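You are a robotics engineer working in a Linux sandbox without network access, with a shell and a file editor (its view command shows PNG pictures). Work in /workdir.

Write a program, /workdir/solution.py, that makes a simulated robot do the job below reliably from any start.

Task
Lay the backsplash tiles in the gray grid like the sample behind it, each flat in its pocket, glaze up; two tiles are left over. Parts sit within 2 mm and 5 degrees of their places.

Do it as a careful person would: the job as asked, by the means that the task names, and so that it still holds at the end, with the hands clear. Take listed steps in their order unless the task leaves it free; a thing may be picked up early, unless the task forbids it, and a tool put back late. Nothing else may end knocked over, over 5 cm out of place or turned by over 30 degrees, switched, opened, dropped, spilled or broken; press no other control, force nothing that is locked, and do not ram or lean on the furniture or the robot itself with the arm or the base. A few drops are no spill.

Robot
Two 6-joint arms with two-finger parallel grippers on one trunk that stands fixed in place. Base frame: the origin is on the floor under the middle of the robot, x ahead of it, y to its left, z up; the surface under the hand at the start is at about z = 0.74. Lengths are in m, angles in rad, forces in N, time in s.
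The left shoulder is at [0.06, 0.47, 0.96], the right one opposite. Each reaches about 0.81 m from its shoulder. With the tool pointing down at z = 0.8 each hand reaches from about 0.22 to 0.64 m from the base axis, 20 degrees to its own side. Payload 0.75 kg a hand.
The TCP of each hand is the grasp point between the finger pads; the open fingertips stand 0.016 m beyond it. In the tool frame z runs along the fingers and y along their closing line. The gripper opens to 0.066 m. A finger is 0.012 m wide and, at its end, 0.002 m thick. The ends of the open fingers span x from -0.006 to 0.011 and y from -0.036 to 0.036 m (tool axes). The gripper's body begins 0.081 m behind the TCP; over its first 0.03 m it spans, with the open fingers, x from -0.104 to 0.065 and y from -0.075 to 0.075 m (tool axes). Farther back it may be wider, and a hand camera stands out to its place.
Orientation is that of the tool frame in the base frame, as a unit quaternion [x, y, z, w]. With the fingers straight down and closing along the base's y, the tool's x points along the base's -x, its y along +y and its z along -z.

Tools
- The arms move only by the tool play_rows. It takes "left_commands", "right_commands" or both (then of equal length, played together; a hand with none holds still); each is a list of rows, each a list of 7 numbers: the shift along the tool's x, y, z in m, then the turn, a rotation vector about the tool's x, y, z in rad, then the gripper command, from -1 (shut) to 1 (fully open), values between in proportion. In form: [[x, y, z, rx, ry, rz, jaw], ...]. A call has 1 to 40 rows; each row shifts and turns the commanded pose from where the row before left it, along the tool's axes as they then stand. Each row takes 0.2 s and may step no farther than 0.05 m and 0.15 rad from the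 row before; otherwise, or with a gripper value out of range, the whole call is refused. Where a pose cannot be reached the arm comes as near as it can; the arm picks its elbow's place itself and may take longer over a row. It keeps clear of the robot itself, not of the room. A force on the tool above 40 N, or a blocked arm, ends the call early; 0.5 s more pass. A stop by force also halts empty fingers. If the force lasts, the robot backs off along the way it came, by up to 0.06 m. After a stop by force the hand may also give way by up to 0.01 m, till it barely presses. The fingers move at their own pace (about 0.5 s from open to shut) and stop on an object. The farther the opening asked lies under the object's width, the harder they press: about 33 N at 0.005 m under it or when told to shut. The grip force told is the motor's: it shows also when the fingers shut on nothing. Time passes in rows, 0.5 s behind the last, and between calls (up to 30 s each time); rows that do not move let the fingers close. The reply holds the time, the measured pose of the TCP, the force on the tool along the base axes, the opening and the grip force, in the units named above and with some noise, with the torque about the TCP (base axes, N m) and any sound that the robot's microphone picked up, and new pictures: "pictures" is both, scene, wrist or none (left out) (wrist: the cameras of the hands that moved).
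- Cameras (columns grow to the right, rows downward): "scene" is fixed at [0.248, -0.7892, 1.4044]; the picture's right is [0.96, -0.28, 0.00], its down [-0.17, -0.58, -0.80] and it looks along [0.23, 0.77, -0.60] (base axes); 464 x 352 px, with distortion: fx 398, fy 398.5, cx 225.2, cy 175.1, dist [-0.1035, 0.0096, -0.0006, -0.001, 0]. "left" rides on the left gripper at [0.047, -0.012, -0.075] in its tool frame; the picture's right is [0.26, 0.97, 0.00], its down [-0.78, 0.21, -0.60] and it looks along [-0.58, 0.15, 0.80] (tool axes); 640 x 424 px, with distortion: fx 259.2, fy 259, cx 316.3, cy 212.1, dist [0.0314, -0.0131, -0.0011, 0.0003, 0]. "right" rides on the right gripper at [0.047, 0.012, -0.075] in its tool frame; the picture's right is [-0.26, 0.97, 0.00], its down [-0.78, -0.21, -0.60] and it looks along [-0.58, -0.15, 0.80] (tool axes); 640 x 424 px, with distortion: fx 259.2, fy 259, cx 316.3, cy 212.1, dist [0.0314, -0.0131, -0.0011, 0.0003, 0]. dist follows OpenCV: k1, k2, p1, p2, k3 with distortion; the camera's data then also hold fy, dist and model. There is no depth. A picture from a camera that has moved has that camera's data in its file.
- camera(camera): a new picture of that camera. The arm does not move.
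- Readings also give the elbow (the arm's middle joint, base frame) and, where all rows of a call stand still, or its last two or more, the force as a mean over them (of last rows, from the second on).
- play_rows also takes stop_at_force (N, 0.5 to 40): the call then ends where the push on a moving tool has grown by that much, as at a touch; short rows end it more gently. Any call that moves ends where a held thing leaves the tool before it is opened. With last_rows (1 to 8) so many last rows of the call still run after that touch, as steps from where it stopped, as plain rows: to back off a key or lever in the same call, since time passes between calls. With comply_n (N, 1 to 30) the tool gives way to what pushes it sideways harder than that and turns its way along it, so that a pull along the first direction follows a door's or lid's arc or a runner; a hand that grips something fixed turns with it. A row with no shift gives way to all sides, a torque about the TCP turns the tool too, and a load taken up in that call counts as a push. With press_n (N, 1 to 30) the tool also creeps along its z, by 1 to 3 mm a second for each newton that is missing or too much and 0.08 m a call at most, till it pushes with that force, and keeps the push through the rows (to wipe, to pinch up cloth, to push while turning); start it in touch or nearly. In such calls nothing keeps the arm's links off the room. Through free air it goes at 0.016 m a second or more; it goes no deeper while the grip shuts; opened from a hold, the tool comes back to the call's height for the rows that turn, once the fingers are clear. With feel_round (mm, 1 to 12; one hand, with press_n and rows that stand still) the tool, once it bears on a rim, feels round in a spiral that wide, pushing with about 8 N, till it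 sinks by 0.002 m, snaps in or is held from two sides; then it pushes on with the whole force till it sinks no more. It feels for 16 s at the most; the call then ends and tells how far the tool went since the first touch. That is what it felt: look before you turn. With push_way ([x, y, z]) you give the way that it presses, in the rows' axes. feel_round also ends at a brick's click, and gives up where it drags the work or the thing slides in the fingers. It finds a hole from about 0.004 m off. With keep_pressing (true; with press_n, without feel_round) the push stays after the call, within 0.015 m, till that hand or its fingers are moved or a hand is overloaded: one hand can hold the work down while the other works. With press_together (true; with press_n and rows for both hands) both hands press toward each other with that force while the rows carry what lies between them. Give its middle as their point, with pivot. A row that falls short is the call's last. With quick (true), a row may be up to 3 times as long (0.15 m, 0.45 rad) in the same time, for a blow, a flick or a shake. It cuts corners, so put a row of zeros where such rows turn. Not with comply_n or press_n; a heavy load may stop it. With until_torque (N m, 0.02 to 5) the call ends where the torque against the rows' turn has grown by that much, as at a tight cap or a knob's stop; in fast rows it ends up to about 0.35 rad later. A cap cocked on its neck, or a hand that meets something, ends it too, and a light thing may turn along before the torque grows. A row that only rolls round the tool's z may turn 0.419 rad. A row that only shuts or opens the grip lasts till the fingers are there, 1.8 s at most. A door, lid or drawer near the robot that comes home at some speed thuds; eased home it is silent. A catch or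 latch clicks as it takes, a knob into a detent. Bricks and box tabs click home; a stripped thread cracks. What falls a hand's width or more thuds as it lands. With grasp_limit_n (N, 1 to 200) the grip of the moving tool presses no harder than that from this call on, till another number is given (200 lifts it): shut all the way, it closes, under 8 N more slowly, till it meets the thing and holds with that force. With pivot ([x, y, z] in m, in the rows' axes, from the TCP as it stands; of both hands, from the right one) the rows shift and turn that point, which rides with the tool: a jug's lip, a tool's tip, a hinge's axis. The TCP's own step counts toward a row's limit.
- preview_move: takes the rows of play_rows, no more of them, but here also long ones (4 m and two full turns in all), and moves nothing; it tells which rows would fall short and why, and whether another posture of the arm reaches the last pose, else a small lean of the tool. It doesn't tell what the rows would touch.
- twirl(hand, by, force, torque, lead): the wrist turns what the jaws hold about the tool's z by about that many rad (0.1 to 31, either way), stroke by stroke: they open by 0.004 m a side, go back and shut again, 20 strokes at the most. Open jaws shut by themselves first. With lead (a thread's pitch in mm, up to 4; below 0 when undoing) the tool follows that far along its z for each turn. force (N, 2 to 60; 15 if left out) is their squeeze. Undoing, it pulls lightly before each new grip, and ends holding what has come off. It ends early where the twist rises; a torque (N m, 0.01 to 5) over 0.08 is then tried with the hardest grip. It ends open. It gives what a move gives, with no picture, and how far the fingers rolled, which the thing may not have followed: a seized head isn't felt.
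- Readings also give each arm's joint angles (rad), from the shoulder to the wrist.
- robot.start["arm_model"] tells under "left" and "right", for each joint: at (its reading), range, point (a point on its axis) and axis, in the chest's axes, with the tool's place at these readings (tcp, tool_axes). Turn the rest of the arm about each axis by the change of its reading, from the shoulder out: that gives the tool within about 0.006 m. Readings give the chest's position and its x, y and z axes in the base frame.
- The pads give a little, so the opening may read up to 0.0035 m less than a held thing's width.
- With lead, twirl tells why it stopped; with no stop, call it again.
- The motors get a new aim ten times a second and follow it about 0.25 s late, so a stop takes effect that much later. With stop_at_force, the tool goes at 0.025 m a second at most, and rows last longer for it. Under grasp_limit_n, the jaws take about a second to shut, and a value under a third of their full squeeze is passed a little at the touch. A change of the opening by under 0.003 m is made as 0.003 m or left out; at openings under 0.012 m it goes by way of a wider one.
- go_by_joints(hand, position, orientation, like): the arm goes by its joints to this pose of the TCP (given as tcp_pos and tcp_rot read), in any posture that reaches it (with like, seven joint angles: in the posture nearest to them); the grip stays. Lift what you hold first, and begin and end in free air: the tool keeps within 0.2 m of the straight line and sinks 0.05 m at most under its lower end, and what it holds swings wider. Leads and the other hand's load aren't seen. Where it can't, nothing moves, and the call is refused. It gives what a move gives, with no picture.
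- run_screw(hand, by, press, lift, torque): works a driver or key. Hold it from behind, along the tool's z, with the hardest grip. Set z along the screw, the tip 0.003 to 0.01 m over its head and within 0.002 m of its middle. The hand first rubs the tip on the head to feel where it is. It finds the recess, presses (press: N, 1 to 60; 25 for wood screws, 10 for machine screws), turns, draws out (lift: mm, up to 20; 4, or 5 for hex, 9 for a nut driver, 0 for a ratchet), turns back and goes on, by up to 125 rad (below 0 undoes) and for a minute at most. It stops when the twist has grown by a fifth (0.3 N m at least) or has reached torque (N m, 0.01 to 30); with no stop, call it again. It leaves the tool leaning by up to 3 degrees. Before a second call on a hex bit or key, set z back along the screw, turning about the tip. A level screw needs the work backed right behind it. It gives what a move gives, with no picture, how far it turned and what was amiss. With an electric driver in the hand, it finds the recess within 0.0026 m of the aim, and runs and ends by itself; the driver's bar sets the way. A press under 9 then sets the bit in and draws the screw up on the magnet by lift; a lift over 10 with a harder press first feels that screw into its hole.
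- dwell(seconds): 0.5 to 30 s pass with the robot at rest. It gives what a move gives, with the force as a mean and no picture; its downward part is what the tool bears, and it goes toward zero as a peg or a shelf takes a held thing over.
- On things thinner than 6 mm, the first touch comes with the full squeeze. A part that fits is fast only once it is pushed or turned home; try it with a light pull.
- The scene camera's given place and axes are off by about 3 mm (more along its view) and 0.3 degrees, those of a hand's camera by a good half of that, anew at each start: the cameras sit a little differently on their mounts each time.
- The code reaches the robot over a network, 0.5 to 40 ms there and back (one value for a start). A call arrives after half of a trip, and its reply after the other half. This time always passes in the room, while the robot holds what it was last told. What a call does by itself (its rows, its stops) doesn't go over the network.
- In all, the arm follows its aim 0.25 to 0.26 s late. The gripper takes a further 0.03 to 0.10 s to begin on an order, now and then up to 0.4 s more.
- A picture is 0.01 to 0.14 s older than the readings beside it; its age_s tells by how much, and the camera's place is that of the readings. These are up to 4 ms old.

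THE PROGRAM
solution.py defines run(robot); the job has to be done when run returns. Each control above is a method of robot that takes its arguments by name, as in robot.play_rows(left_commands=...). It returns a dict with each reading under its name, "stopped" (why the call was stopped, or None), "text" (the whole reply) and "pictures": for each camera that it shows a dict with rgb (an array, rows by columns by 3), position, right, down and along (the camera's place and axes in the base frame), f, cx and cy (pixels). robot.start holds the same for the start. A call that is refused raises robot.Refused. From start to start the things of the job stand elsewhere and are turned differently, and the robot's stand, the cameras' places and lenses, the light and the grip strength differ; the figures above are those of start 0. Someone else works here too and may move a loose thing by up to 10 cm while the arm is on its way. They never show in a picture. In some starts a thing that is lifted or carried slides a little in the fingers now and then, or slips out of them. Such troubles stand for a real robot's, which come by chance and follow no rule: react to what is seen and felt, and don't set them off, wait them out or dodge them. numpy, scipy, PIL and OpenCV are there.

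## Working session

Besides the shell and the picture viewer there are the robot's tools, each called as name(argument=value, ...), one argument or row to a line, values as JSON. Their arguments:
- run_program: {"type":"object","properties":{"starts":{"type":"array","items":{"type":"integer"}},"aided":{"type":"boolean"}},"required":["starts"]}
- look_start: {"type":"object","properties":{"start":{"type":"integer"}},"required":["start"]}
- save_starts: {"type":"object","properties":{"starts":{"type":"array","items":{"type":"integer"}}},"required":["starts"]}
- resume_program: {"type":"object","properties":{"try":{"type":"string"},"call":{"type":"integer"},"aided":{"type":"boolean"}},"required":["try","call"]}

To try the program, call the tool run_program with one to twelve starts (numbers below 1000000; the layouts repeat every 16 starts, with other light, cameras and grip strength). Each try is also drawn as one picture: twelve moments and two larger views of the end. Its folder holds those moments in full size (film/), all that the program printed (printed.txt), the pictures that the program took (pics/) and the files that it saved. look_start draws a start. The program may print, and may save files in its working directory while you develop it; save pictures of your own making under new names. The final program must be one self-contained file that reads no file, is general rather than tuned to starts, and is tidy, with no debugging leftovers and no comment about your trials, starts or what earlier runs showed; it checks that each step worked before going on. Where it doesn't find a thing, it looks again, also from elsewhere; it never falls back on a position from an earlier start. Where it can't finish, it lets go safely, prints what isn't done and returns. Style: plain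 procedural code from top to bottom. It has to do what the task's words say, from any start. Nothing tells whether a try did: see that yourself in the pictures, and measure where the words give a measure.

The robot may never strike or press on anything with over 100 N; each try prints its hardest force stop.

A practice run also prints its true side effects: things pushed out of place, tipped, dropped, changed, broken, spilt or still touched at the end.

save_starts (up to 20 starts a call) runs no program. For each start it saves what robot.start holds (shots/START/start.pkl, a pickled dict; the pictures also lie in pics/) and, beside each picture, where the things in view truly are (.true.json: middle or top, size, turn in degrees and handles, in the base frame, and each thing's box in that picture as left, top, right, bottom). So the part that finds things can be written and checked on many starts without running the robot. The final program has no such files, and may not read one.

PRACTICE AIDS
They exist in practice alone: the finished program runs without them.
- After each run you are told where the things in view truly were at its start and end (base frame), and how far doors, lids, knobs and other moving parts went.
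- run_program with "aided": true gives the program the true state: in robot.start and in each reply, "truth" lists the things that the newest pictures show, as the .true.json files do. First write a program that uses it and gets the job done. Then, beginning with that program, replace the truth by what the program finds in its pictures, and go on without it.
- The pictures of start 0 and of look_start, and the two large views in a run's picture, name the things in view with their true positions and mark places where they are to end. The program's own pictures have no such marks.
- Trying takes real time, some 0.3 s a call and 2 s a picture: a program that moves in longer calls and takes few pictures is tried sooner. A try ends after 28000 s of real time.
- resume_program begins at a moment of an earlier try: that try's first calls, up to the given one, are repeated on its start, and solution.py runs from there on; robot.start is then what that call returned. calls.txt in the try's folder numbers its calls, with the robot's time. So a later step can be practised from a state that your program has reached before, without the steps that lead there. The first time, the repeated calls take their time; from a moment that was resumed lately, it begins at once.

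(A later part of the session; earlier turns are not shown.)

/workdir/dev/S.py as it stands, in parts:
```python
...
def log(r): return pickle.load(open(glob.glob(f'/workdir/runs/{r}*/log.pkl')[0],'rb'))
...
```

```bash
cd /workdir; sed -n 341,650p src/f_work.py; cat src/g_run.py
```

```text
def distrust(job, frame, half):
    """Mark the laid tiles round a place as unchecked, since the fingers or a tile may have touched them."""
    round_about = owners_at(carry(inv(job["grid"]) @ frame, tile_edges(np.ones(3), half + 0.012)[0]))
    for tile in job["wanted"]:
        tile["checked"] = tile["checked"] and tile["pocket"] not in round_about


def near_views(job, spot, distance):
    """Pictures of a spot from three sides. Over the grid, their places are measured by it."""
    boxes, ways, slants, views = obstacles(job), [], [], []
    for arm in job["arms"].values():
        for heading in np.arange(-2.4, 1.3, 0.3):
            for tilt in np.arange(0, 0.95, 0.1):
                T = viewpoint(arm, *spot[:2], heading, tilt, distance)
                if can_look(arm, boxes, T, 0.012):
                    eye = (T @ arm["mount"])[:3, 3] - [*spot[:2], FLOOR]
                    ways.append((arm, T, joints_for(arm, T), eye[:2] / eye[2]))

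    def worth(way):
        arm, _, q, slant = way
        apart = min([0.55] + [np.linalg.norm(slant - other) for other in slants])
        return apart - 0.5 * abs(np.linalg.norm(slant) - 0.3) - 0.1 * abs(q - arm["q"]).max()

    while ways and len(views) < 3 and len(slants) < 5:
        arm, T, _, slant = max(ways, key=worth)
        slants.append(slant)
        view = look_from(job, arm, T)
        grid = view and (see_grid(job, view) if over_board(job, spot, 0.03) else job["grid"])
        trace("near", arm["hand"], slant, grid is not None)  #dbg
        if grid is not None:
            views.append(dict(view, pose=inv(grid) @ view["pose"]))
    return [dict(view, pose=job["grid"] @ view["pose"]) for view in views]


def is_seated(job, views, tile):
    """Whether the views show the tile flat in its pocket, glaze up."""
    middle, half = seat(tile["pocket"])
    T = job["grid"] @ middle
    others = [(job["grid"] @ seat(k)[0], seat(k)[1] - 0.002) for k in laid(job) if k != tile["pocket"]]
    home = fit_tile(views, T, half, [0.0003, 0.0003, 0.0003, 0.003, 0.003, 0.006], (2, 1.5, 1.5), others=others)
    free = fit_tile(views, raised(T, 0.001), half, [0.002, 0.002, 0.0015, 0.08, 0.08, 0.04], search=12, others=others)
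    colour = off_colour(views, T, dict(tile, half=half))
    trace_seat(job, views, tile)  #dbg
    trace("seat", tile["pocket"], len(views), round(home["share"], 2), home["sides"], round(free["share"], 2), free["sides"], untwist(inv(T) @ free["pose"]) * 1000, round(colour, 2), true_offset(job, tile))  #dbg
    risen = carry(inv(T) @ free["pose"], corners(half, 0))[:, 2].max() > 0.0028
    return home["sides"].min() > 0.3 and home["share"] > max(0.68, free["share"] - (0.08 if risen else 0.25)) and colour < 0.6


def check(job, tile):
    """Look at a laid tile, and at the other unchecked ones that show beside it. Returns whether it is seated."""
    views = [] if tile["checked"] else near_views(job, (job["grid"] @ seat(tile["pocket"])[0])[:3, 3], 0.16)
    for other in job["tiles"]:
        if other["laid"] and not other["checked"] and len(views) > 1:
            other["checked"] = is_seated(job, views, other)
    return tile["checked"]


def find_stray(job, views, tile, spot):
    """The pose of a tile that lies in any way near a spot: on the grid, on other tiles, or against them. Or None."""
    known = [(job["grid"] @ seat(k)[0])[:3, 3] for k in laid(job)] + [other["pose"][:3, 3] for other in loose(job, tile) if not other["lost"]]
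    found = []
    for T in likely_places(views, tile, spot, 12):
        fit = fit_tile(views, T, tile["half"], [0.003, 0.003, 0.004, 0.2, 0.2, 0.08], (6, 5, 4, 3, 2, 2, 2))
        middle, colour = fit["pose"][:3, 3], off_colour(views, fit["pose"], tile)
        trace("stray?", round(fit["share"], 2), fit["sides"], round(colour, 2), untwist(inv(job["grid"]) @ fit["pose"]) * 1000)  #dbg
        if (fit["share"] > 0.65 and fit["sides"].min() > 0.2 and colour < 0.5
                and middle[2] > FLOOR + (THICK - 0.001 if over_board(job, middle) else -0.004)
                and all(np.linalg.norm(middle - other) > 0.008 for other in known)):
            found.append((fit["share"] - 0.4 * colour, fit["pose"]))
    return max(found, key=lambda entry: entry[0])[1] if found else None


def find_near(job, tile, spot):
    """Look for a lost tile round a spot. Returns whether it is found, be it in its pocket after all."""
    views = near_views(job, spot, 0.18)
    for view in views:
        note_tiles(job, view)
    if not tile["lost"] or len(views) < 2:
        return not tile["lost"]
    seated = is_seated(job, views, tile)
    if not seated:
        T = find_stray(job, views, tile, spot)
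        if T is None and tile["fell"]:
            T = find_stray(job, views, dict(tile, looks=BARE), spot)
        if T is None and tile["fell"] and tile["half"][1] < PITCH / 2:
            T = tile["edge"] = find_stray(job, views, dict(tile, half=np.array([tile["half"][0], THICK / 2 - 0.0007])), spot)
        trace_stray(job, views, tile, spot, T)  #dbg
        if T is None:
            return False
        tile["pose"] = T
        _, aside, height = out_of_pocket(job, tile)
        seated = aside < 0.0013 and height < 0.0026
    tile.update(lost=False, astray=not seated, laid=seated, checked=seated)
    return True


def find_again(job, tile):
    """Look for a tile that is not where it was: round that place first, then all over the table and the grid."""
    hand = "left" if tile["pose"][1, 3] > 0 else "right"
    return (find_near(job, tile, tile["pose"][:3, 3]) or search_table(job, lambda: not tile["lost"], hand)
            or any(find_near(job, tile, carry(job["grid"], np.array([x, 0, 0]))) for x in (-0.06, 0.06)))


# ---------------------------------------------------------------- turning a fallen tile glaze up
def tan_of(job, tile):
    """How much more like the bare back than its own glaze a tile's top looks, and from how much on it is the back."""
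    way = (BARE + TAN - tile["looks"]) / np.linalg.norm(BARE + TAN - tile["looks"])
    seen = top_looks(near_views(job, tile["pose"][:3, 3], 0.16), tile["pose"], tile["half"])
    trace("tan", tile["looks"], np.array(seen).tolist(), true_pose(job, tile))  #dbg
    return ((np.median(seen or [tile["looks"]], 0) - tile["looks"]) @ way,
            max(0.2 if tile["laid"] else 0.07, (BARE - tile["looks"]) @ way / 2, tile["doubt"]))


def tipped(T, half):
    """A tile's frame when it is stood on its front end at the place where it lay."""
    return on_table(T, TABLE + half[0]) @ pose(ry(np.pi / 2), (THICK / 2, 0, 0))


def stand_up(job, tile, T, size, margin):
    """A way to take a tile at T by its rear end and to stand it on its front end, with room for it to fall on. Or None."""
    boxes = obstacles(job, tile)
    for frame, half in sorted(quarter_turns(T, size), key=lambda turned: turned[1][0]):
        grip, width = grip_pose(half, 0.7, back=1, depth=0.006), 2 * half[1]
        if headroom(boxes, carry(frame, disc(np.linalg.norm(half) + 0.01 * margin) + [half[0], 0, -0.005])) < 0:
            continue
        for arm in job["arms"].values():
            ends = [can_stand(arm, boxes, end @ grip, width + 0.01 * margin, margin=margin) for end in (frame, tipped(frame, half))]
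            if ends[0] is not None and ends[1] is not None and all(
                    reachable(q, margin) for q in straight(arm, raised(tipped(frame, half), 0.015) @ grip, ends[0])):
                return dict(arm=arm, frame=frame, half=half, grip=grip, q=ends[0], width=width, gap=0.014, hemmed=0)
    return None


def turning_place(job, tile):
    """A way to take a tile and a place to set it down where it can be stood up, or None."""
    boxes, firsts = obstacles(job, tile), takes(job, tile)
    firsts = [way for arm in job["arms"].values() for way in easiest([way for way in firsts if way["arm"] is arm], 4)]
    for x, y, _ in free_spots(job, tile):
        for T in (flat(x, y, yaw, FLOOR) for yaw in np.arange(0, 6.28, np.pi / 6)):
            first = next((way for way in firsts
                          if can_stand(way["arm"], boxes, T @ way["grip"], way["width"] + 0.014, margin=2) is not None), None)
            if first and stand_up(job, tile, T, first["half"], 3):
                return first, T
    return None


def topple(job, top):
    """Push over a tile that stands on an edge, toward the x of its top's frame, with the shut fingers."""
    boxes, places = obstacles(job), [top @ pose(p=(x, 0, z)) for x, z in ((-0.026, 0.025), (-0.026, 0), (0.012, 0), (0.012, 0.025))]
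    for tilt in TILTS[1:]:
        for turn in np.arange(0, 6.28, np.pi / 6):
            grip = pose(rz(turn)) @ grip_pose(np.zeros(2), tilt, depth=0.006)
            for arm in job["arms"].values():
                if all(can_stand(arm, boxes, place @ grip, 0, False, 2) is not None for place in places):
                    trace("topple", arm["hand"], tilt, turn)  #dbg
                    return (set_opening(job, arm, 0, rest=0) and make_way(job, arm) and travel(job, arm, places[0] @ grip)
                            and all(follow(job, arm, straight(arm, place @ grip), 0.01) for place in places[1:]))
    return False


def turn_over(job, tile, way):
    """Stand a tile on its end, then push it over onto the face that was up."""
    arm, half = way["arm"], way["half"]
    if take(job, tile, way):
        part, top = arm["held"]["part"], on_table(way["frame"], TABLE + 2 * half[0])
        route = straight(arm, raised(tool_at(arm), 2 * half[0] + 0.01))
        route += straight(arm, raised(tipped(top, half), 0.015) @ inv(part), route[-1])
        if follow(job, arm, route, 0.015) and follow(job, arm, straight(arm, raised(tipped(top, half), 0.004) @ inv(part))) and gripped(arm):
            sink(job, arm, part @ inv(tipped(top, half)) @ top, top[2, 3] - 0.001)
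            top = on_table(tool_at(arm) @ part @ inv(tipped(top, half)) @ top, top[2, 3])
            trace("stood", miss(arm, part, tipped(top, half)) * 1000)  #dbg
            let_go(job, arm, 0.016)
            tile.update(pose=on_table(top, FLOOR) @ pose(p=(half[0], 0, 0)), lost=True)
            if follow(job, arm, straight(arm, raised(tool_at(arm), 0.035)), 0.01):
                topple(job, top)
    empty_hand(job, arm)


def face_up(job, tile):
    """See whether a tile that has fallen lies glaze up; if not, do the next step toward that.

    Cream glaze is much like the back. So once it is turned, a tile is turned again only if it looks no better."""
    if tile["edge"] is not None:
        boxes, ring = obstacles(job, tile), disc(tile["half"][0] + 0.005) + [0.025, 0, -0.018]
        sides = [on_table(tile["edge"], TABLE + PITCH - GROUT) @ pose(rz(turn)) for turn in (np.pi / 2, -np.pi / 2)]
        topple(job, max(sides, key=lambda side: headroom(boxes, carry(side, ring))))
        tile.update(edge=None, lost=True)
        return False
    tan, limit = tan_of(job, tile)
    trace("face", round(tan, 3), round(limit, 3))  #dbg
    if tan < limit:
        tile["fell"] = False
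        return True
    tile.update(astray=tile["astray"] or tile["laid"], laid=False, checked=False)
    distrust(job, tile["pose"], tile["half"])
    way = not tile["astray"] and stand_up(job, tile, tile["pose"], tile["half"], 1)
    move = not way and turning_place(job, tile)
    if way:
        turn_over(job, tile, way)
        tile["doubt"] = min(0.7 * tan, 0.2)
    elif move:
        if take(job, tile, move[0]):
            set_down(job, move[0]["arm"], move[1])
        empty_hand(job, move[0]["arm"])
    elif tile["waits"]:
        shift_tile(job, tile)
    tile.update(lost=tile["lost"] or tile["astray"], waits=tile["waits"] or not (way or move))
    return False


# ---------------------------------------------------------------- drawing the grid within reach
SLIDES = 8              # at the most


def hardest_pocket(job, grid, enough=9):
    """The cost of the best grip at the worst empty pocket, were the grid there. It looks no further than enough."""
    worst, empty = 0, [(grid @ seat(k)[0], seat(k)[1]) for k in range(len(POCKETS)) if k not in laid(job)]
    for T, half in sorted(empty, key=lambda pocket: -pocket[0][0, 3]):
        if worst < enough:
            worst = max(worst, min((way["cost"] for way in grips(dict(job, grid=grid), T, half, None)), default=9))
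    return worst


def slid(grid, move):
    return flat(*(grid[:2, 3] + move[:2]), yaw_of(grid) + move[2], FLOOR)


def move_between(first, second):
    return np.r_[second[:2, 3] - first[:2, 3], wrap(yaw_of(second) - yaw_of(first))]


def wanted_move(job):
    """The shift (x, y) and turn of the grid that best brings its empty pockets within reach. None if it may stay.

    All moves together stay under 5 cm, unless a pocket can't be reached at all. A turn helps where the wrists
    would have to roll beyond their stops. Coming near a tile costs a little, meeting one more, a tall thing most."""
    boxes, best = [part[:-1] for part in obstacles(job)], (hardest_pocket(job, job["grid"]), None)
    tight, wide = (tile_edges(np.ones(3), BOARD + margin)[0] - [0, 0, 0.005] for margin in (0, 0.014))
    for length in (0.02, 0.032, 0.042, 0.07, 0.1):
        for turn in (0, -0.22, 0.22, -0.36, 0.36):
            for bearing in np.radians([180, 158, 202, 135, 225, 100, 260]):
                move = np.array([length * np.cos(bearing), length * np.sin(bearing), turn]) - job["drawn"]
                far, goal = np.linalg.norm(move[:2]), slid(job["grid"], move)
                swept = np.vstack([carry(slid(job["grid"], part * move), tight) for part in (0.25, 0.5, 0.75, 1)])
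                cost = (0.45 + 20 * far + 3.5 * abs(move[2]) + 3.5 * (length > 0.05)
                        - 300 * min(0, headroom(boxes, swept)) + 0.4 * (headroom(boxes, carry(goal, wide)) < 0))
                if far > max(0.012, 0.08 * abs(move[2])) and cost < best[0]:
                    cost += hardest_pocket(job, goal, best[0] - cost)
                    best = (cost, move) if cost < best[0] else best
    return best[1]


def pinch_for(job, move):
    """The hand, the rib between empty pockets and the grip on it by which the grid follows this move best, or None."""
    boxes, ways, far = obstacles(job), [], np.linalg.norm(move[:2])
    toward, around = np.r_[move[:2] / far, 0], np.array([[x, y, 0] for x in (-0.016, 0.014) for y in (-0.013, 0.013)])
    for point, along in zip(*rib_points([0.5])):
        lever = job["grid"][:3, :3] @ point
        cost = 3 * abs(np.cross(lever, toward)[2] - 0.005 * move[2] / far) - lever @ toward
        for turn in (0, np.pi):
            rib = pose(rz(np.arctan2(along[1], along[0]) + turn), point)
            if np.isin(owners_at(carry(rib, around)), laid(job)).any():
                continue
            for arm in job["arms"].values():
                for tilt in TILTS:
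                    grip = grip_pose(np.zeros(2), tilt, depth=0)
                    ends = [can_stand(arm, boxes, slid(job["grid"], part * move) @ rib @ grip, 0.016, False, 2) for part in (0, 1)]
                    if ends[0] is not None and ends[1] is not None and abs(ends[0] - ends[1]).max() < 1.5:
                        ways.append((cost + 0.2 * tilt ** 2, arm, rib, grip))
    return min(ways, key=lambda way: way[0])[1:] if ways else None


def slide_grid(job, move, arm, rib, grip):
    """Pinch a rib, slide the grid by it, let go, and see where the grid has got to."""
    frame = reach_over(job, arm, rib, grip, 0.016)
    if frame is None:
        return
    settle(job, arm, inv(grip), raised(frame, 0.005), np.array([0.002, 0.001, 0.002, 0.03, 0.03, 0.03]))
    sink(job, arm, inv(grip), frame[2, 3] - 0.0005)
    relax(job, arm)
    set_opening(job, arm, 0, rest=4)
    trace("pinched", arm["width"], miss(arm, inv(grip), frame) * 1000, move, arm["hand"], rib[:2, 3])  #dbg
    before, hold, ahead = job["grid"], inv(job["grid"]) @ tool_at(arm), move
    for _ in range(2):
        if 0.001 < arm["width"] < 0.004:
            follow(job, arm, straight(arm, slid(before, ahead) @ hold, step=0.006), 0.006, learn=0)
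            job["grid"] = on_table(tool_at(arm) @ inv(hold), FLOOR)
            ahead = ahead + np.clip(move - move_between(before, job["grid"]), -0.02, 0.02)
            trace("pulled", arm["width"], move_between(before, job["grid"]) * 1000)  #dbg
    relax(job, arm)
    set_opening(job, arm, 0.012, rest=4)
    felt = move_between(before, job["grid"])
    seek_grid(job, arm)
    seen = move_between(before, job["grid"])
    job["drawn"] += seen if np.linalg.norm((seen - felt)[:2]) < 0.025 else felt
    trace("drawn", job["drawn"] * 1000, seen * 1000)  #dbg


def draw_grid_near(job):
    """While some pockets are hard to reach, slide the grid to where they are easier."""
    while job["slides"] < SLIDES:
        move = wanted_move(job)
        pinch = None if move is None else pinch_for(job, move)
        if pinch is None:
            return
        job["slides"] += 1
        slide_grid(job, move, *pinch)


# ---------------------------------------------------------------- the job
TRIES = 12              # steps that one tile is given


def advance(job, tile):
    """Do the next step that brings this tile toward its pocket."""
    if tile["lost"] and not find_again(job, tile):
        tile["tries"] += 3
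        return
    if tile["fell"] and not face_up(job, tile) or tile["laid"]:
        return
    _, aside, height = out_of_pocket(job, tile)
    if tile["astray"] and aside < 0.006 and height < 0.0065 and tile["nudges"] < 3:
        distrust(job, tile["pose"], tile["half"])
        nudge(job, tile)
        tile.update(lost=True, nudges=tile["nudges"] + 1)
        return
    tile["nudges"] = 0
    draw_grid_near(job)
    seconds = lays(job, tile)
    if not seconds:
        return
    plan = plan_move(job, tile, seconds)
    trace("=====", true_name(job, tile), tile["astray"], plan and (plan[0]["arm"]["hand"], plan[0]["half"], round(plan[0]["hemmed"], 1), round(plan[0]["cost"], 1), round(plan[1]["cost"], 1), plan[2]))  #dbg
    if not (tile["waits"] or tile["astray"]) and (plan is None or plan[0]["hemmed"]):
        tile["waits"] = True
        return
    distrust(job, tile["pose"], tile["half"])
    if plan is None:
        shift_tile(job, tile)
        tile["lost"] = tile["lost"] or tile["astray"]
        return
    first, second, direct = plan
    taken = take(job, tile, first)
    tile["lost"] = tile["lost"] or tile["astray"] and not taken
    if taken and direct:
        distrust(job, second["frame"], second["half"])
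        lay(job, tile, second)
    elif taken:
        set_down(job, first["arm"], second["frame"])
    empty_hand(job, first["arm"])
    if taken and direct and not tile["laid"] and not tile["lost"]:
        seek_grid(job, first["arm"])


def urgency(tile):
    """Strays and checks come first, then the inner pockets, while the fingers have room round them."""
    column, row, width, height = POCKETS[tile["pocket"]]
    outer = (column == 0) + (row == 0) + (column + width == 8) + (row + height == 4)
    return not (tile["lost"] or tile["astray"]), not tile["laid"], tile["waits"], tile["tries"] // 4, outer, width * height


def attempt(job, step, *what):
    """Do a step. Where the robot refuses it or a measurement breaks down, put down what the hands hold and go on."""
    try:
        return step(job, *what)
    except (job["robot"].Refused, ValueError, IndexError, cv2.error) as trouble:
        print("A step was given up:", trouble)
        trace("EXCEPTION", __import__("traceback").format_exc())  #dbg
        for arm in job["arms"].values():
            if step is not empty_hand:
                attempt(job, empty_hand, arm)
        return None


def lay_tiles(job):
    """Work till each tile has been seen seated in its pocket or has used up its steps."""
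    while True:
        left = [tile for tile in job["wanted"] if not tile["checked"] and (tile["laid"] or tile["tries"] < TRIES)]
        if not left:
            return
        tile = min(left, key=urgency)
        if not tile["laid"]:
            tile["tries"] += 1
            attempt(job, advance, tile)
        if tile["laid"] and not attempt(job, check, tile):
            middle, half = seat(tile["pocket"])
            tile.update(laid=False, lost=True, pose=job["grid"] @ middle @ pose(rz(np.pi / 2 * (half[0] < half[1]))))


def run(robot):
    job = dict(robot=robot, arms={hand: new_arm(robot.start, hand) for hand in SIDE}, sightings=[], places=[], views=[],
               grid=flat(0.48, 0, 0, FLOOR), sample=flat(0.68, -0.05, -np.pi / 2, TABLE), glazes={}, tiles=[], wanted=[],
               slides=0, drawn=np.zeros(3))
    take_readings(job, robot.start)
    if attempt(job, survey):
        lay_tiles(job)
        for tile in job["wanted"]:
            tile["checked"] = False
        lay_tiles(job)
    for arm in job["arms"].values():
        attempt(job, park, arm)
    for k, (column, row, _, _) in enumerate(POCKETS):
        if k not in laid(job):
            print(f"Not done: no tile is seated in the pocket that begins in row {row + 1}, column {column + 1} of the grid.")
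    if len(laid(job)) == len(POCKETS):
        print("All", len(POCKETS), "tiles are laid and were seen flat in their pockets.")
```

```bash
cd /workdir; cat src/e_survey.py; sed -n 195,295p src/b_vision.py
```

```text
# ---------------------------------------------------------------- getting to know the scene
# Where a hand looks from, for the left one: heading, tilt, distance.
GRID_VIEWS = [(-0.8, 0.45, 0.32), (-0.9, 0.15, 0.24), (-1.6, 0.6, 0.22), (-2.2, 0.1, 0.26), (-0.2, 0.1, 0.28),
              (0.0, 0.7, 0.24), (0.7, 0.35, 0.24)]
# The same for the table, with the spot (x, y) that it looks at.
TABLE_VIEWS = [(0.62, 0.22, -0.6, 0.6, 0.27), (0.45, 0.2, -0.9, 0.4, 0.28), (0.54, 0.36, -0.5, 0.45, 0.28),
               (0.68, 0.34, -0.4, 0.75, 0.25)]
MORE_VIEWS = [(0.38, 0.36, -1.2, 0.2, 0.25), (0.35, 0.05, -1.2, 0.3, 0.25),
              (0.58, 0.08, -1.0, 0.6, 0.25), (0.5, 0.25, 0.6, 0.3, 0.22), (0.74, 0.18, -0.8, 0.85, 0.3)]


def viewpoint(arm, x, y, heading, tilt, distance):
    """The tool pose from which the camera sees a spot on the table between the fingers."""
    R, eye = leaning(heading * SIDE[arm["hand"]], tilt), arm["mount"][:3, 3]
    ray = [0.02, 0, 0.016] - eye
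    return pose(R, [x, y, FLOOR] - R @ (eye + distance * ray / np.linalg.norm(ray)))


def can_look(arm, boxes, T, room=0.02):
    return (reachable(joints_for(arm, T), 2) and (T[:3, 3] - HAND * T[:3, 2])[0] > 0.2
            and headroom(boxes, carry(T, hand_points(OPEN))) > room)


def look_from(job, arm, T):
    arm["jaw"] = 1.0
    return look(job, arm) if make_way(job, arm) and travel(job, arm, T) else None


def look_at(job, arm, x, y, heading, tilt, distance, room=0.02):
    """A picture of a spot on the table, from as near to the wanted viewpoint as the arm gets. None if it can't."""
    T, boxes = viewpoint(arm, x, y, heading, tilt, distance), obstacles(job)
    inward = (shoulder(arm["hand"]) - T[:3, 3]) * [1, 1, 0]
    for part in np.arange(0, 0.4, 0.04):
        if can_look(arm, boxes, pose(p=part * inward) @ T, room):
            return look_from(job, arm, pose(p=part * inward) @ T)
    return None


def unlike(tile, new):
    """How much two sightings differ in colour. A tile that has fallen may show its back."""
    a, b = tile["tint"], new["tint"]
    top = min(np.linalg.norm(tile["looks"] - new["looks"]), 0.1 + np.linalg.norm(BARE - new["looks"]) if tile["fell"] else 9)
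    return top + (np.linalg.norm(a[:2] / a[2] - b[:2] / b[2]) if a[2] * b[2] else 0.1)


def note_tiles(job, view):
    """Update the list of loose tiles from a view. Returns those that it shows."""
    boards = [(T, BOARD) for T in [*job["places"], job["grid"], mosaic_of(job["sample"])]]
    found, seen = [new for new in loose_tiles(view) if not hidden(view["pose"][:3, 3], new["pose"][None, :3, 3], boards)[0]], []
    for near in (True, False):
        for new in [new for new in found if "tile" not in new]:
            alike = [tile for tile in loose(job) if np.allclose(tile["half"], new["half"]) and not any(tile is other for other in seen)]
            if near:
                alike = [tile for tile in alike if np.linalg.norm(tile["pose"][:2, 3] - new["pose"][:2, 3]) < 0.02]
            else:
                alike = [tile for tile in alike if unlike(tile, new) < 0.6 and (tile["lost"] or is_gone(view, tile))]
            if alike:
                tile = new["tile"] = min(alike, key=lambda tile: unlike(tile, new) - 0.06 * tile["lost"])
                if not near or tile["lost"] or new["weight"] > 0.6 * tile["weight"] and not tile["astray"]:
                    tile.update(pose=new["pose"], weight=new["weight"], lost=False, astray=False)
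                if not tile["fell"]:
                    tile["samples"].append(new["looks"])
                    tile.update(looks=np.median(tile["samples"], 0), tint=tile["tint"] + new["tint"])
                seen.append(tile)
            elif not near and not job["wanted"]:
                seen.append(dict(new, samples=[new["looks"]], pocket=None, laid=False, checked=False, lost=False, astray=False,
                                 fell=False, edge=None, doubt=0, waits=False, stops=0, nudges=0, tries=0, approaches=[]))
                job["tiles"].append(seen[-1])
    if not job["wanted"]:
        job["tiles"] = [tile for tile in job["tiles"] if any(tile is other for other in seen) or not is_gone(view, tile)]
    return seen


def is_gone(view, tile):
    """Whether the view shows bare table where the tile was."""
    colour, table = glaze_colour(view, tile["pose"], tile["half"]), table_colour(view)
    near = np.linalg.norm(view["pose"][:2, 3] - tile["pose"][:2, 3]) < 0.25
    return near and colour is not None and table is not None and np.linalg.norm(hues(colour) - hues(table)) < 0.09


def first_sight(job):
    """Find the grid, and the sample if it shows, in the pictures that the hands take where they start."""
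    for hand in ("right", "left"):
        arm = job["arms"][hand]
        view = arm["lens"] = look(job, arm)
        mount = fit_mount([view], arm["nominal"])
        if mount is not None:
            arm["mount"] = arm["camera"] = mount
        view["pose"] = camera_at(arm, view["q"])
        fit = find_grid(job, view, job["grid"], *((0.08, 16) if job["places"] else (0.25, 180)))
        if fit:
            job["places"] = job["places"] or [on_table(view["pose"] @ fit["pose"], FLOOR)]
            note_sighting(job, arm, view, fit)
            calibrate(job)
            note_sample(job, dict(view, pose=job["grid"] @ inv(fit["pose"])))
    for arm in job["arms"].values():
        set_aim(job, arm, aim_for(arm, arm["q"], np.zeros(6)))


def note_sample(job, view):
    fit = find_sample(view, job["sample"])
    trace("sample", fit and (fit["count"], round(fit["share"], 2), fit["stand"][:2, 3], round(yaw_of(fit["stand"]), 2)))  #dbg
    if fit:
        job["sample"] = fit["stand"]
        for k, seen in sample_colours(view, fit["pose"]).items():
            job["glazes"].setdefault(k, []).append(seen)


def study(job, arm):
    """Look at the grid and the table from many sides: this calibrates the arm and finds the tiles on its side."""
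    side, views, count = SIDE[arm["hand"]], [], 0
    for spec in GRID_VIEWS + TABLE_VIEWS:
        spot = (job["grid"][0, 3], job["grid"][1, 3], *spec) if len(spec) == 3 else (spec[0], spec[1] * side, *spec[2:])
        view = look_at(job, arm, *spot, room=0.02 if count > 2 else 0.04)
        if view is None:
            continue
        views.append(view)
        fit = job["places"] and find_grid(job, view, job["grid"], 0.06, 12)
        if not fit and len(spec) == 3:
            fit = find_grid(job, view, job["grid"], 0.2, 180)
        trace("study", spec, fit and (fit["count"], round(fit["share"], 2)))  #dbg
        if fit:
            place = on_table(view["pose"] @ fit["pose"], FLOOR)
            if not job["places"] or np.linalg.norm(place[:2, 3] - job["grid"][:2, 3]) > (0.015 if count > 2 else 0.04):
                job["places"].append(place)
            note_sighting(job, arm, view, fit)
            count += 1
            if count < 4:
                calibrate(job)
    mount = fit_mount(views, arm["nominal"]) if views else None
    if count < 3 or mount is None:
        return False
    arm["mount"] = mount
    misfit = calibrate(job)
    trace("calibrated", misfit, np.degrees(arm["offsets"]), untwist(inv(arm["mount"]) @ arm["camera"]) * 1000)  #dbg
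    job["views"] += views
    for view in job["views"]:
        view["pose"] = camera_at(view["arm"], view["q"])
    return np.median(misfit) < 6


def read_sample(job):
    """Place the sample and read its colours, till each of its tiles is seen and most are seen twice and not washed out."""
    for hand, aside, distance in (("left", 0, 0.3), ("right", 0, 0.3), ("right", -0.1, 0.2), ("left", 0.1, 0.2), ("left", -0.1, 0.35)):
        view = look_at(job, job["arms"][hand], job["sample"][0, 3] + 0.04, job["sample"][1, 3] + aside, -0.35, 0.9, distance)
        if view is not None:
            note_sample(job, view)
        readings = [job["glazes"].get(k, []) for k in range(len(POCKETS))]
        if all(readings) and np.median([len(reading) for reading in readings]) > 1 \
                and sum(all(washed for _, washed in reading) for reading in readings) < 3:
            break
    return all(readings)


def side_hues(job, tile):
    """The hues of a tile's sides, after a nearer look at them if they have hardly been seen."""
    x, y = tile["pose"][:2, 3]
    for heading in (-0.6, 0.2, -1.4):
        if tile["tint"][2] < 3:
            view = look_at(job, job["arms"]["left" if y > 0 else "right"], x, y, heading, 0.9, 0.19)
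            if view is not None:
                note_tiles(job, view)
    return tile["tint"][:2] / tile["tint"][2] if tile["tint"][2] else tile["looks"][:2]


def match_tiles(job):
    """Give each pocket the tile of its shape that looks most like the sample's."""
    tiles = job["tiles"]
    glazes = np.array([np.median([seen for seen, washed in readings if not washed] or [seen for seen, _ in readings], 0)
                       for _, readings in sorted(job["glazes"].items())])
    cost = np.array([[np.linalg.norm(glaze - tile["looks"]) if np.allclose(np.sort(seat(k)[1]), np.sort(tile["half"])) else 9
                      for tile in tiles] for k, glaze in enumerate(glazes)]).reshape(len(POCKETS), -1)
    for k, glaze in enumerate(glazes):
        # Between near colours, such as cream and white, it tells on which side of their mean each one lies.
        rivals = np.flatnonzero(cost[k] < min(cost[k].min(initial=1), 0.3) + 0.2)
        lean = glaze[:2] - glazes[np.linalg.norm(glazes - glaze, axis=1) < 0.25, :2].mean(0)
        if len(rivals) > 1 and np.linalg.norm(lean) > 0.015:
            seen = np.array([side_hues(job, tiles[n]) for n in rivals])
            cost[k, rivals] = cost[k].min() - (seen - seen.mean(0)) @ lean / np.linalg.norm(lean)
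            trace("rivals", k, lean, seen.tolist(), [true_name(job, tiles[n]) for n in rivals])  #dbg
    for k, n in zip(*linear_sum_assignment(cost)):
        trace("match", k, glazes[k], tiles[n]["looks"], round(cost[k, n], 2), tiles[n]["pose"][:2, 3], true_name(job, tiles[n]))  #dbg
        if cost[k, n] < (0.75 if len(tiles) < len(POCKETS) + SPARE else 1.5):
            tiles[n]["pocket"] = k
            job["wanted"].append(tiles[n])


def search_table(job, done, first):
    """Look over the table from more places, with this hand first, till done() holds."""
    for hand in sorted(SIDE, key=lambda hand: hand != first):
        for x, y, *how in MORE_VIEWS + TABLE_VIEWS:
            if done():
                return True
            view = look_at(job, job["arms"][hand], x, y * SIDE[hand], *how)
            if view is not None:
                note_tiles(job, view)
    return done()


def survey(job):
    """Find the grid, the sample and the tiles. Returns whether the work can begin."""
    first_sight(job)
    for hand in ("right", "left"):
        if not study(job, job["arms"][hand]) and not study(job, job["arms"][hand]):
            print("The", hand, "hand could not measure the grid.")
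            return False
    if not read_sample(job):
        print("The sample could not be read.")
        return False
    for view in job["views"]:
        note_tiles(job, view)
    fewer = "left" if 2 * sum(tile["pose"][1, 3] > job["grid"][1, 3] for tile in job["tiles"]) <= len(job["tiles"]) else "right"
    search_table(job, lambda: len(job["tiles"]) >= len(POCKETS) + SPARE, fewer)
    match_tiles(job)
    job.update(views=[], places=[])
    return True


def owners_at(points):
    """The pockets whose cells lie under these points of the grid's frame, or -1."""
    cells = np.clip(np.floor([5 + points[:, 0] / PITCH, 3 - points[:, 1] / PITCH]).astype(int), 0, [[9], [5]])
    return cell_owners()[cells[0], cells[1]]


def grid_edges(eye, laid):
    """The edges of the ribs and of the board as seen from eye: points, directions, bright sides, weights.

    A rib seen aslant is a dark band. Seen from near and right above, it is faint but for its bright ridge,
    and lost in the shade of a tile beside it."""
    across = np.cross(RIB_WAYS, [0, 0, 1.0])
    corners = RIB_POINTS[:, None] + RIB_SECTION[:, :1] * across[:, None] + RIB_SECTION[:, 1:] * [0, 0, 1.0]
    bearing = ((corners - eye) * across[:, None]).sum(2) / (eye[2] - corners[..., 2])
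    each, distance = np.arange(len(corners)), np.linalg.norm(RIB_POINTS - eye, axis=1)
    steep = (abs(bearing[:, 4]) < 0.4) & (distance < 0.2)
    shaded, parts = sum(np.isin(owners_at(RIB_POINTS + 0.005 * side), laid) for side in (across, -across)) > 0, []
    for side, outermost in ((across, bearing.argmax(1)), (-across, bearing.argmin(1))):
        slant = ((eye - RIB_POINTS) * side).sum(1) / eye[2]
        shade = np.interp(slant, [-0.3, -0.05, 0.05, 0.2, 0.45, 1.3], [-0.1, 0.3, 0.28, 0, -0.15, -0.3]) / 1000
        weight = np.where(steep, np.where(slant > 0.15, 0.5, 0.15), 1)
        shown = ~shaded | ~steep & ~np.isin(owners_at(RIB_POINTS + 0.005 * side), laid)
        parts.append(((corners[each, outermost] + side * shade[:, None])[shown], RIB_WAYS[shown], side[shown], weight[shown]))
        ridge = steep & (slant > -0.15) & ~shaded
        points = RIB_POINTS + [0, 0, RIB] + side * (0.0001 + distance[:, None] / 400)
        parts.append((points[ridge], RIB_WAYS[ridge], -side[ridge], np.full(ridge.sum(), 0.5)))
    for out in SIDES:
        way = np.cross(out, [0, 0, 1.0])
        length, reach = abs(way[:2]) @ BOARD, abs(out[:2]) @ BOARD
        places = np.arange(0.005 - length, length - 0.004, 0.005)[:, None]
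        slant = max(0, (reach - eye @ out) / eye[2])
        points = out * (reach - 0.0008 * (1 + slant - np.hypot(1, slant))) + places * way
        parts.append((points, 0 * places + way, 0 * places - out, np.full(len(places), 1.0 if slant else 0.25)))
    return [np.concatenate(part) for part in zip(*parts)]


def fit_grid(view, T, spread, reaches, laid=(), covers=(), search=None):
    """The grid's pose in the camera's frame, from its ribs, its outline and the tiles laid in it.

    covers are other tiles that may hide it, in the camera's frame too."""
    def measure(T, reach):
        tiles = [(T @ seat(k)[0], seat(k)[1]) for k in laid]
        points, along, bright, weight = grid_edges(inv(T)[:3, 3], laid)
        seen, pixel, tangent, normal = edges_in_picture(view, T, points, along, bright)
        ok = (sample(view["free"], pixel) > 5) & (seen[:, 2] > 0.02) & ~hidden(np.zeros(3), seen, [*covers, *tiles], 0.0015)
        if not ok.any():
            return [], [], []
        parts = [(pixel_shifts(view, T, points[ok], normal[ok]),
                  rises(view["gray"], pixel[ok], tangent[ok], normal[ok], reach) / 40, weight[ok])]
        for k, tile in zip(laid, tiles):
            J, response, _ = glaze_edges(view, *tile, reach, covers)
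            J[:, 3:6] += np.cross(seat(k)[0][:3, 3], J[:, :3])
            parts.append((J[:, :6], response, np.full(len(J), 0.15)))
        return [np.concatenate(part) for part in zip(*parts)]

    return fit_edges(measure, T, spread, reaches, search)


def from_above(view, T, xs, ys):
    """The picture laid out on the plane z = 0 of the frame T, and where it shows that plane."""
    X, Y = np.meshgrid(xs, ys)
    seen = carry(T, np.stack([X, Y, 0 * X], -1))
    pixel = project(view, seen)
    return sample(view["colour"], pixel), (sample(view["free"], pixel) > 5) & (seen[..., 2] > 0.02)


def search_grid(view, T, span, turns, count, shades, cell=0.0025):
    """The likeliest poses of the grid within span of T, turned by one of the turns.

    shades tells how pale the filled pockets are."""
    X, Y = np.meshgrid(np.arange(-0.14, 0.14, cell / 4), np.arange(-0.085, 0.085, cell / 4))
    pattern = ((abs(X) < BOARD[0]) & (abs(Y) < BOARD[1])).astype(np.float32)
    for point, way in zip(RIB_POINTS, RIB_WAYS):
        pattern[(abs(X - point[0]) < 0.0015 + way[0] * 0.0042) & (abs(Y - point[1]) < 0.0015 + way[1] * 0.0042)] = 0.3
    for k, shade in shades.items():
        middle, half = seat(k)
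        pattern[(abs(X - middle[0, 3]) < half[0]) & (abs(Y - middle[1, 3]) < half[1])] = shade
    pattern = cv2.GaussianBlur(cv2.resize(pattern, None, fx=0.25, fy=0.25, interpolation=cv2.INTER_AREA), (0, 0), 1)
    pattern -= pattern.mean()
    ones, found = np.ones_like(pattern), []

    def match(a, b):
        return cv2.matchTemplate(a, b, cv2.TM_CCORR)

    for turn in turns:
        frame = T @ pose(rz(turn))
        colour, shown = from_above(view, frame, np.arange(-0.14 - span, 0.14 + span, cell),
                                   np.arange(-0.085 - span, 0.085 + span, cell))
        shown = shown.astype(np.float32)
        image = shown * cv2.GaussianBlur(colour.min(2) * shown / 255, (0, 0), 1) / (cv2.GaussianBlur(shown, (0, 0), 1) + 1e-6)
        n, light, model = match(shown, ones) + 1, match(image, ones), match(shown, pattern)
        scatter = (np.maximum(match(image ** 2, ones) - light ** 2 / n, 0.01)
                   * np.maximum(match(shown, pattern ** 2) - model ** 2 / n, 0.01))
        score = (match(image, pattern) - light * model / n) / np.sqrt(scatter) * (n / pattern.size) ** 0.25
        row, column = np.unravel_index(score.argmax(), score.shape)
        found.append((score.max(), frame @ pose(p=(column * cell - span, row * cell - span, 0))))
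    return [T for _, T in sorted(found, key=lambda entry: -entry[0])[:count]]
```

```bash
cd /workdir; cat dev/t41.py; echo ------; cat dev/flip.py; echo ------; cat dev/dbg.py; echo -----; cat dev/t40.py; cat dev/ed.py; ls; cat dev/S.py
```

```text
from S import *
ims=[];TR=[]
def trace(*a):TR.append(a)
for r in ('026_start100','026_start104','026_start111','026_start108'):
    L=log(r);E=[e for e in pickle.load(open(f'/workdir/runs/{r}/events.pkl','rb')) if e['kind']=='stray']
    done=set()
    for e in E:
        t=e['truth'][e['name']]
        if e['name'] in done or e['T'] is not None: continue
        done.add(e['name']);print(r,e['n'],t,e['spot'])
        for i,P in e['views']:
            v=logview(L[i]);v['pose']=P;u=project(v,carry(inv(P),np.array([[*e['spot'][:2],.755]])))[0].astype(int);u=np.clip(u,[75,60],[565,364])
            ims.append(cv2.resize(v['colour'].astype(np.uint8)[u[1]-60:u[1]+60,u[0]-75:u[0]+75,::-1],None,fx=2,fy=2,interpolation=cv2.INTER_CUBIC))
while len(ims)%3:ims.append(ims[0]*0)
cv2.imwrite('m.png',np.vstack([np.hstack(ims[i:i+3]) for i in range(0,len(ims),3)]))
------

# practice: some tiles are turned glaze down or left on edge on purpose
import random
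RND=random.Random();FORCE=set();ONEDGE=set();TRIES=20
_lay_tiles=lay_tiles
def lay_tiles(job):
    if 'picked' not in job:
        job['picked']=1;ks=[11,5,RND.choice([0,4]),RND.choice([1,3,7,8,10]),RND.choice([2,6,9,8,3])]
        job['wanted']=[t for t in job['wanted'] if t['pocket'] in ks]
        for t in job['wanted']:
            t['fell']=True;FORCE.add(t['pocket'])
            if t['half'][1]<.014 and RND.random()<.5:ONEDGE.add(t['pocket'])
    _lay_tiles(job)
_tan_of=tan_of
def tan_of(job,tile):
    r=_tan_of(job,tile);tilt=SPY[0].truth[true_name(job,tile)]['tilt']
    if tilt>170 and tile['pocket'] in FORCE:FORCE.discard(tile['pocket']);tile['doubt']=0;r=(r[0],max(.07,min(r[1],0.07) if np.linalg.norm(tile['looks']-BARE)<.25 else r[1]))
    trace('TAN',true_name(job,tile),tilt,np.round(r,3))
    CUR[0]=tile
    return (0.01,0) if tile['pocket'] in FORCE else r
CUR=[None]
_topple=topple
def topple(job,top):
    t=CUR[0]
    if t and t['pocket'] in ONEDGE and top[2,3]<.77:
        ONEDGE.discard(t['pocket']);trace('LEFT ON EDGE',true_name(job,t));return True
    return _topple(job,top)
------


import pickle, time
np.set_printoptions(precision=2, suppress=True, linewidth=220)
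LOG = []
TR = []
NAMES=['large cream','short brown','square teal','short black','square white','short white','square black','short teal','small yellow','long brown','small teal','small cream']
class Spy:
    def __init__(s,r): s.r=r;s.start=r.start;s.Refused=r.Refused;s.n=0;s.truth={t['name']:t for t in r.start.get('truth',[])}
    def __getattr__(s,k):
        def f(**a):
            if k=='play_rows' and s.truth and False:a['pictures']='wrist'
            r=getattr(s.r,k)(**a);s.n+=1;s.last=r;s.clock=r.get('clock')
            for t in r.get('truth',[]):s.truth[t['name']]=t
            return r
        return f
SPY=[None]
def trace(*a):
    TR.append(' '.join([f'[{SPY[0].n} p{len(LOG)}]']+[str(x).replace('np.float64','').replace('np.int64','') for x in a]));open('trace.txt','a').write(TR[-1]+'\n')
CALLS=[]
def trace_call(arm,part):
    import sys as _s
    r=SPY[0].last
    CALLS.append(dict(n=SPY[0].n,hand=arm['hand'],fn=[_s._getframe(i).f_code.co_name for i in (2,3)],rows=len(part),aim=arm['aim'].copy(),q=arm['q'].copy(),sag=sag(arm,arm['q']),jaw=arm['jaw'],width=arm['width'],tool=tool_at(arm),force=r[arm['hand']+'_wrist_force'],lag={k:v.copy() for k,v in arm['lag'].items()},stopped=r['stopped'],clock=r['clock']))
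def tpose(t): return flat(*t['centre'][:2],np.radians(t['yaw']),t['centre'][2])
def true_name(job,tile):
    if 'name' not in tile and SPY[0].truth:
        c=[t for t in SPY[0].truth.values() if t['name'].endswith('tile')]
        tile['name']=min(c,key=lambda t:np.linalg.norm(np.array(t['centre'][:2])-tile['pose'][:2,3]))['name']
    return tile.get('name',tile['pocket'] is not None and NAMES[tile['pocket']])
def true_offset(job,tile):
    th=SPY[0].truth
    if not th:return ''
    t=th[true_name(job,tile)];d=inv(tpose(th['laying grid'])@seat(tile['pocket'])[0])@tpose(t)
    return 'TRUE',((d[:3,3]+[0,0,.002])*1000).round(1),round(np.degrees(wrap(yaw_of(d),np.pi/2)),1),t.get('tilt')
def true_pose(job,tile):
    th=SPY[0].truth
    if not th:return ''
    t=th[true_name(job,tile)];d=inv(on_table(tpose(th['laying grid']),FLOOR))@tpose(t)
    return 'TRUE',((d[:3,3]+[0,0,.006])*1000).round(1),round(yaw_of(d)*1000),t.get('tilt')
EVENTS=[]
def _snap(job,views,tile):
    return dict(views=[(v['index'],v['pose']) for v in views],G=job['grid'],pocket=tile['pocket'],truth=dict(SPY[0].truth),name=true_name(job,tile),n=SPY[0].n,tiles=[{k:t.get(k) for k in('pose','half','pocket','laid','looks','shade','lost','astray','checked','name')} for t in job['tiles']])
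def trace_seat(job,views,tile): EVENTS.append(dict(_snap(job,views,tile),kind='seat'))
def trace_stray(job,views,tile,spot,T):
    EVENTS.append(dict(_snap(job,views,tile),kind='stray',spot=spot,T=T));trace("stray", T is not None and untwist(inv(job["grid"]) @ T) * 1000, true_pose(job, tile))
_look=look
def look(job,arm):
    v=_look(job,arm);v['index']=len(LOG)
    LOG.append(dict(tag=str(SPY[0].n),hand=arm['hand'],rgb=cv2.imencode('.png',v['colour'].astype(np.uint8))[1],view={k:v[k] for k in('f','fy','cx','cy','dist','q','pose')},mount=arm['mount'],width=arm['width'],truth=dict(SPY[0].truth),G=job['grid'],laid=laid(job),fn=[__import__('sys')._getframe(i).f_code.co_name for i in (1,2,3)],held=arm['held'] and dict(part=arm['held']['part'],grasp=arm['held']['grasp'],half=arm['held']['half'],pocket=arm['held']['tile']['pocket']),tiles=[{k:t.get(k) for k in('pose','half','pocket','laid','looks','shade','lost','astray','checked','name')} for t in job['tiles']]))
    return v
_run=run
def run(robot):
    SPY[0]=Spy(robot);LOG.clear();EVENTS.clear();CALLS.clear();t0=time.time();c0=time.process_time()
    try:_run(SPY[0])
    finally:
        pickle.dump(LOG,open('log.pkl','wb'));pickle.dump(EVENTS,open('events.pkl','wb'));pickle.dump(CALLS,open('calls.pkl','wb'));print('calls',SPY[0].n,'pics',len(LOG),'real',round(time.time()-t0),'cpu',round(time.process_time()-c0))
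CHEAT={}
def cheat(job,tile): return np.array(CHEAT.get(tile['pocket'],(0,0)))/1000
-----
from S import *
import re
for d in sorted(glob.glob(f'/workdir/runs/{sys.argv[1]}*')):
    print(d[14:]);out=[]
    for l in open(d+'/trace.txt'):
        m=re.match(r"\[(\d+) p(\d+)\] (TAN|LEFT ON EDGE|stood|topple|stray |set down|EXCEPTION|shift|released)(.*)",l)
        if not m:continue
        k,r=m[3],m[4].strip()
        out.append({'TAN':'\n  '+m[1]+' '+r.replace(' tile',''),'LEFT ON EDGE':'EDGE','stood':'stood'+str(np.round(np.array(re.findall(r'-?[\d.]+',r),float)[[0,4]]).astype(int)) if k=='stood' else '','topple':'topple','stray ':'stray:'+('no' if r.startswith('False') else 'yes')+r[r.rfind(',')+1:-1],'set down':'put','EXCEPTION':'EXC','shift':'shift','released':'LAID'}[k])
    print(' '.join(out))
def sub(p,*pairs):
    p='/workdir/src/'+p;s=open(p).read()
    for a,b in pairs:
        assert s.count(a)==1,(p,a,s.count(a))
        s=s.replace(a,b)
    open(p,'w').write(s)
def between(p,a,b,new):
    p='/workdir/src/'+p;s=open(p).read();i=s.index(a);j=s.index(b,i) if b else len(s)
    open(p,'w').write(s[:i]+new+s[j:])
__pycache__
dev
pics
runs
shots
solution.py
src
src_016
src_019b
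src_022
src_024
src_old
start0
import glob,pickle,json,sys,time
for _f in sorted(glob.glob('/workdir/src/[a-y]_*.py')): exec(compile(open(_f).read(),_f,'exec'))
np.set_printoptions(precision=4,suppress=True,linewidth=180)
from lib import sheet,plot
def truth(s):
    th={}
    for c in ['scene','left','right']:
        for t in json.load(open(f'/workdir/shots/{s}/pics/000_{c}.true.json'))['things']: th[t['name']]=t
    return th
def start(s): return pickle.load(open(f'/workdir/shots/{s}/start.pkl','rb'))
def tcp(r,h): return pose(Rotation.from_quat(r[h+'_tcp_rot']).as_matrix(),r[h+'_tcp_pos'])
def rgb(e): return e['rgb'] if e['rgb'].ndim==3 else cv2.imdecode(e['rgb'],1)
def trace(*a):pass
def log(r): return pickle.load(open(glob.glob(f'/workdir/runs/{r}*/log.pkl')[0],'rb'))
def logview(e):
    v=make_view(dict(e['view'],rgb=rgb(e)),e['mount'],e['width']);v['pose']=e['view']['pose'];v['q']=e['view']['q'];return v
def outline(im,v,T,half,col=(0,0,255),k=1,o=(0,0)):
    P=np.array([[1,1,0],[1,-1,0],[-1,-1,0],[-1,1,0]])*np.r_[half,0];u=(project(v,carry(inv(v['pose'])@T,P))-o+.5)*k-.5
    cv2.polylines(im,[(u*16).round().astype(np.int32)],True,col,1,cv2.LINE_AA,4)
```

```bash
cd /workdir/dev; cat > t42.py <<'E'
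from S import *
def trace(*a):pass
for d in sorted(glob.glob('/workdir/runs/026*')):
    r=d.split('/')[-1]
    L=log(r);E=[e for e in pickle.load(open(f'{d}/events.pkl','rb')) if e['kind']=='stray']
    for e in E:
        t=e['truth'][e['name']]
        print(r,e['n'],e['name'],t.get('tilt'),np.round(t['centre'],3),t['yaw'],'found',None if e['T'] is None else np.round(e['T'][:3,3],3),len(e['views']))
E
python t42.py
```

```text
026_start100 154 small teal tile 90 [ 0.377 -0.121  0.752] 87.0 found [ 0.38  -0.125  0.764] 3
026_start100 708 small cream tile 90 [0.376 0.181 0.752] 57.0 found None 3
026_start100 783 small cream tile 90 [0.376 0.181 0.752] 57.0 found None 3
026_start100 792 small cream tile 90 [0.376 0.181 0.752] 57.0 found [ 0.489 -0.207  0.763] 3
026_start100 823 small cream tile 90 [0.376 0.181 0.752] 57.0 found None 3
026_start100 898 small cream tile 90 [0.376 0.181 0.752] 57.0 found None 3
026_start100 907 small cream tile 90 [0.376 0.181 0.752] 57.0 found None 3
026_start100 916 small cream tile 90 [0.376 0.181 0.752] 57.0 found None 3
026_start100 991 small cream tile 90 [0.376 0.181 0.752] 57.0 found None 3
026_start100 1000 small cream tile 90 [0.376 0.181 0.752] 57.0 found None 3
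026_start100 1009 small cream tile 90 [0.376 0.181 0.752] 57.0 found [ 0.521 -0.162  0.764] 3
026_start100 1032 small cream tile 90 [0.376 0.181 0.752] 57.0 found [ 0.561 -0.232  0.779] 3
026_start100 1046 small cream tile 90 [0.376 0.181 0.752] 57.0 found None 3
026_start100 1122 small cream tile 90 [0.376 0.181 0.752] 57.0 found None 3
026_start100 1131 small cream tile 90 [0.376 0.181 0.752] 57.0 found None 3
026_start100 1140 small cream tile 90 [0.376 0.181 0.752] 57.0 found None 3
026_start100 1215 small cream tile 90 [0.376 0.181 0.752] 57.0 found None 3
026_start100 1224 small cream tile 90 [0.376 0.181 0.752] 57.0 found None 3
026_start100 1297 short white tile 90 [ 0.52  -0.455  0.752] -31.0 found [ 0.494 -0.334  0.766] 3
026_start100 1311 short white tile 90 [ 0.52  -0.455  0.752] -31.0 found None 3
026_start100 1387 short white tile 90 [ 0.52  -0.455  0.752] -31.0 found None 3
026_start100 1396 short white tile 90 [ 0.52  -0.455  0.752] -31.0 found None 3
026_start100 1405 short white tile 90 [ 0.52  -0.455  0.752] -31.0 found [ 0.521 -0.456  0.765] 3
026_start104 110 short teal tile 90 [0.496 0.242 0.752] -2.0 found [0.501 0.24  0.767] 3
026_start104 358 small cream tile 90 [0.403 0.248 0.752] -59.0 found [0.408 0.245 0.764] 3
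026_start104 579 short white tile 90 [ 0.493 -0.402  0.752] -18.0 found None 3
026_start104 650 short white tile 90 [ 0.493 -0.402  0.752] -18.0 found None 3
026_start104 663 short white tile 90 [ 0.493 -0.402  0.752] -18.0 found None 3
026_start104 672 short white tile 90 [ 0.493 -0.402  0.752] -18.0 found None 3
026_start104 743 short white tile 90 [ 0.493 -0.402  0.752] -18.0 found None 3
026_start104 756 short white tile 90 [ 0.493 -0.402  0.752] -18.0 found None 3
026_start104 765 short white tile 90 [ 0.493 -0.402  0.752] -18.0 found None 3
026_start104 836 short white tile 90 [ 0.493 -0.402  0.752] -18.0 found None 3
026_start104 849 short white tile 90 [ 0.493 -0.402  0.752] -18.0 found None 3
026_start104 858 short white tile 90 [ 0.493 -0.402  0.752] -18.0 found [ 0.495 -0.404  0.764] 3
026_start104 954 short white tile 0 [ 0.478 -0.446  0.746] 1.0 found [ 0.478 -0.45   0.753] 3
026_start108 319 small cream tile 90 [0.377 0.304 0.752] 50.0 found [0.377 0.306 0.764] 3
026_start108 443 short white tile 90 [ 0.418 -0.327  0.752] 12.0 found [ 0.418 -0.326  0.766] 3
026_start111 396 small cream tile 0 [0.501 0.336 0.746] 86.0 found None 3
026_start111 467 small cream tile 0 [0.501 0.336 0.746] 86.0 found None 3
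026_start111 478 small cream tile 0 [0.501 0.336 0.746] 86.0 found None 3
026_start111 489 small cream tile 0 [0.501 0.336 0.746] 86.0 found None 3
026_start111 560 small cream tile 0 [0.501 0.336 0.746] 86.0 found None 3
026_start111 571 small cream tile 0 [0.501 0.336 0.746] 86.0 found None 3
026_start111 582 small cream tile 0 [0.501 0.336 0.746] 86.0 found None 3
026_start111 653 small cream tile 0 [0.501 0.336 0.746] 86.0 found None 3
026_start111 664 small cream tile 0 [0.501 0.336 0.746] 86.0 found None 3
026_start111 675 small cream tile 0 [0.501 0.336 0.746] 86.0 found [0.501 0.335 0.767] 3
026_start111 822 short white tile 0 [ 0.356 -0.34   0.746] -131.0 found [ 0.379 -0.302  0.763] 3
```

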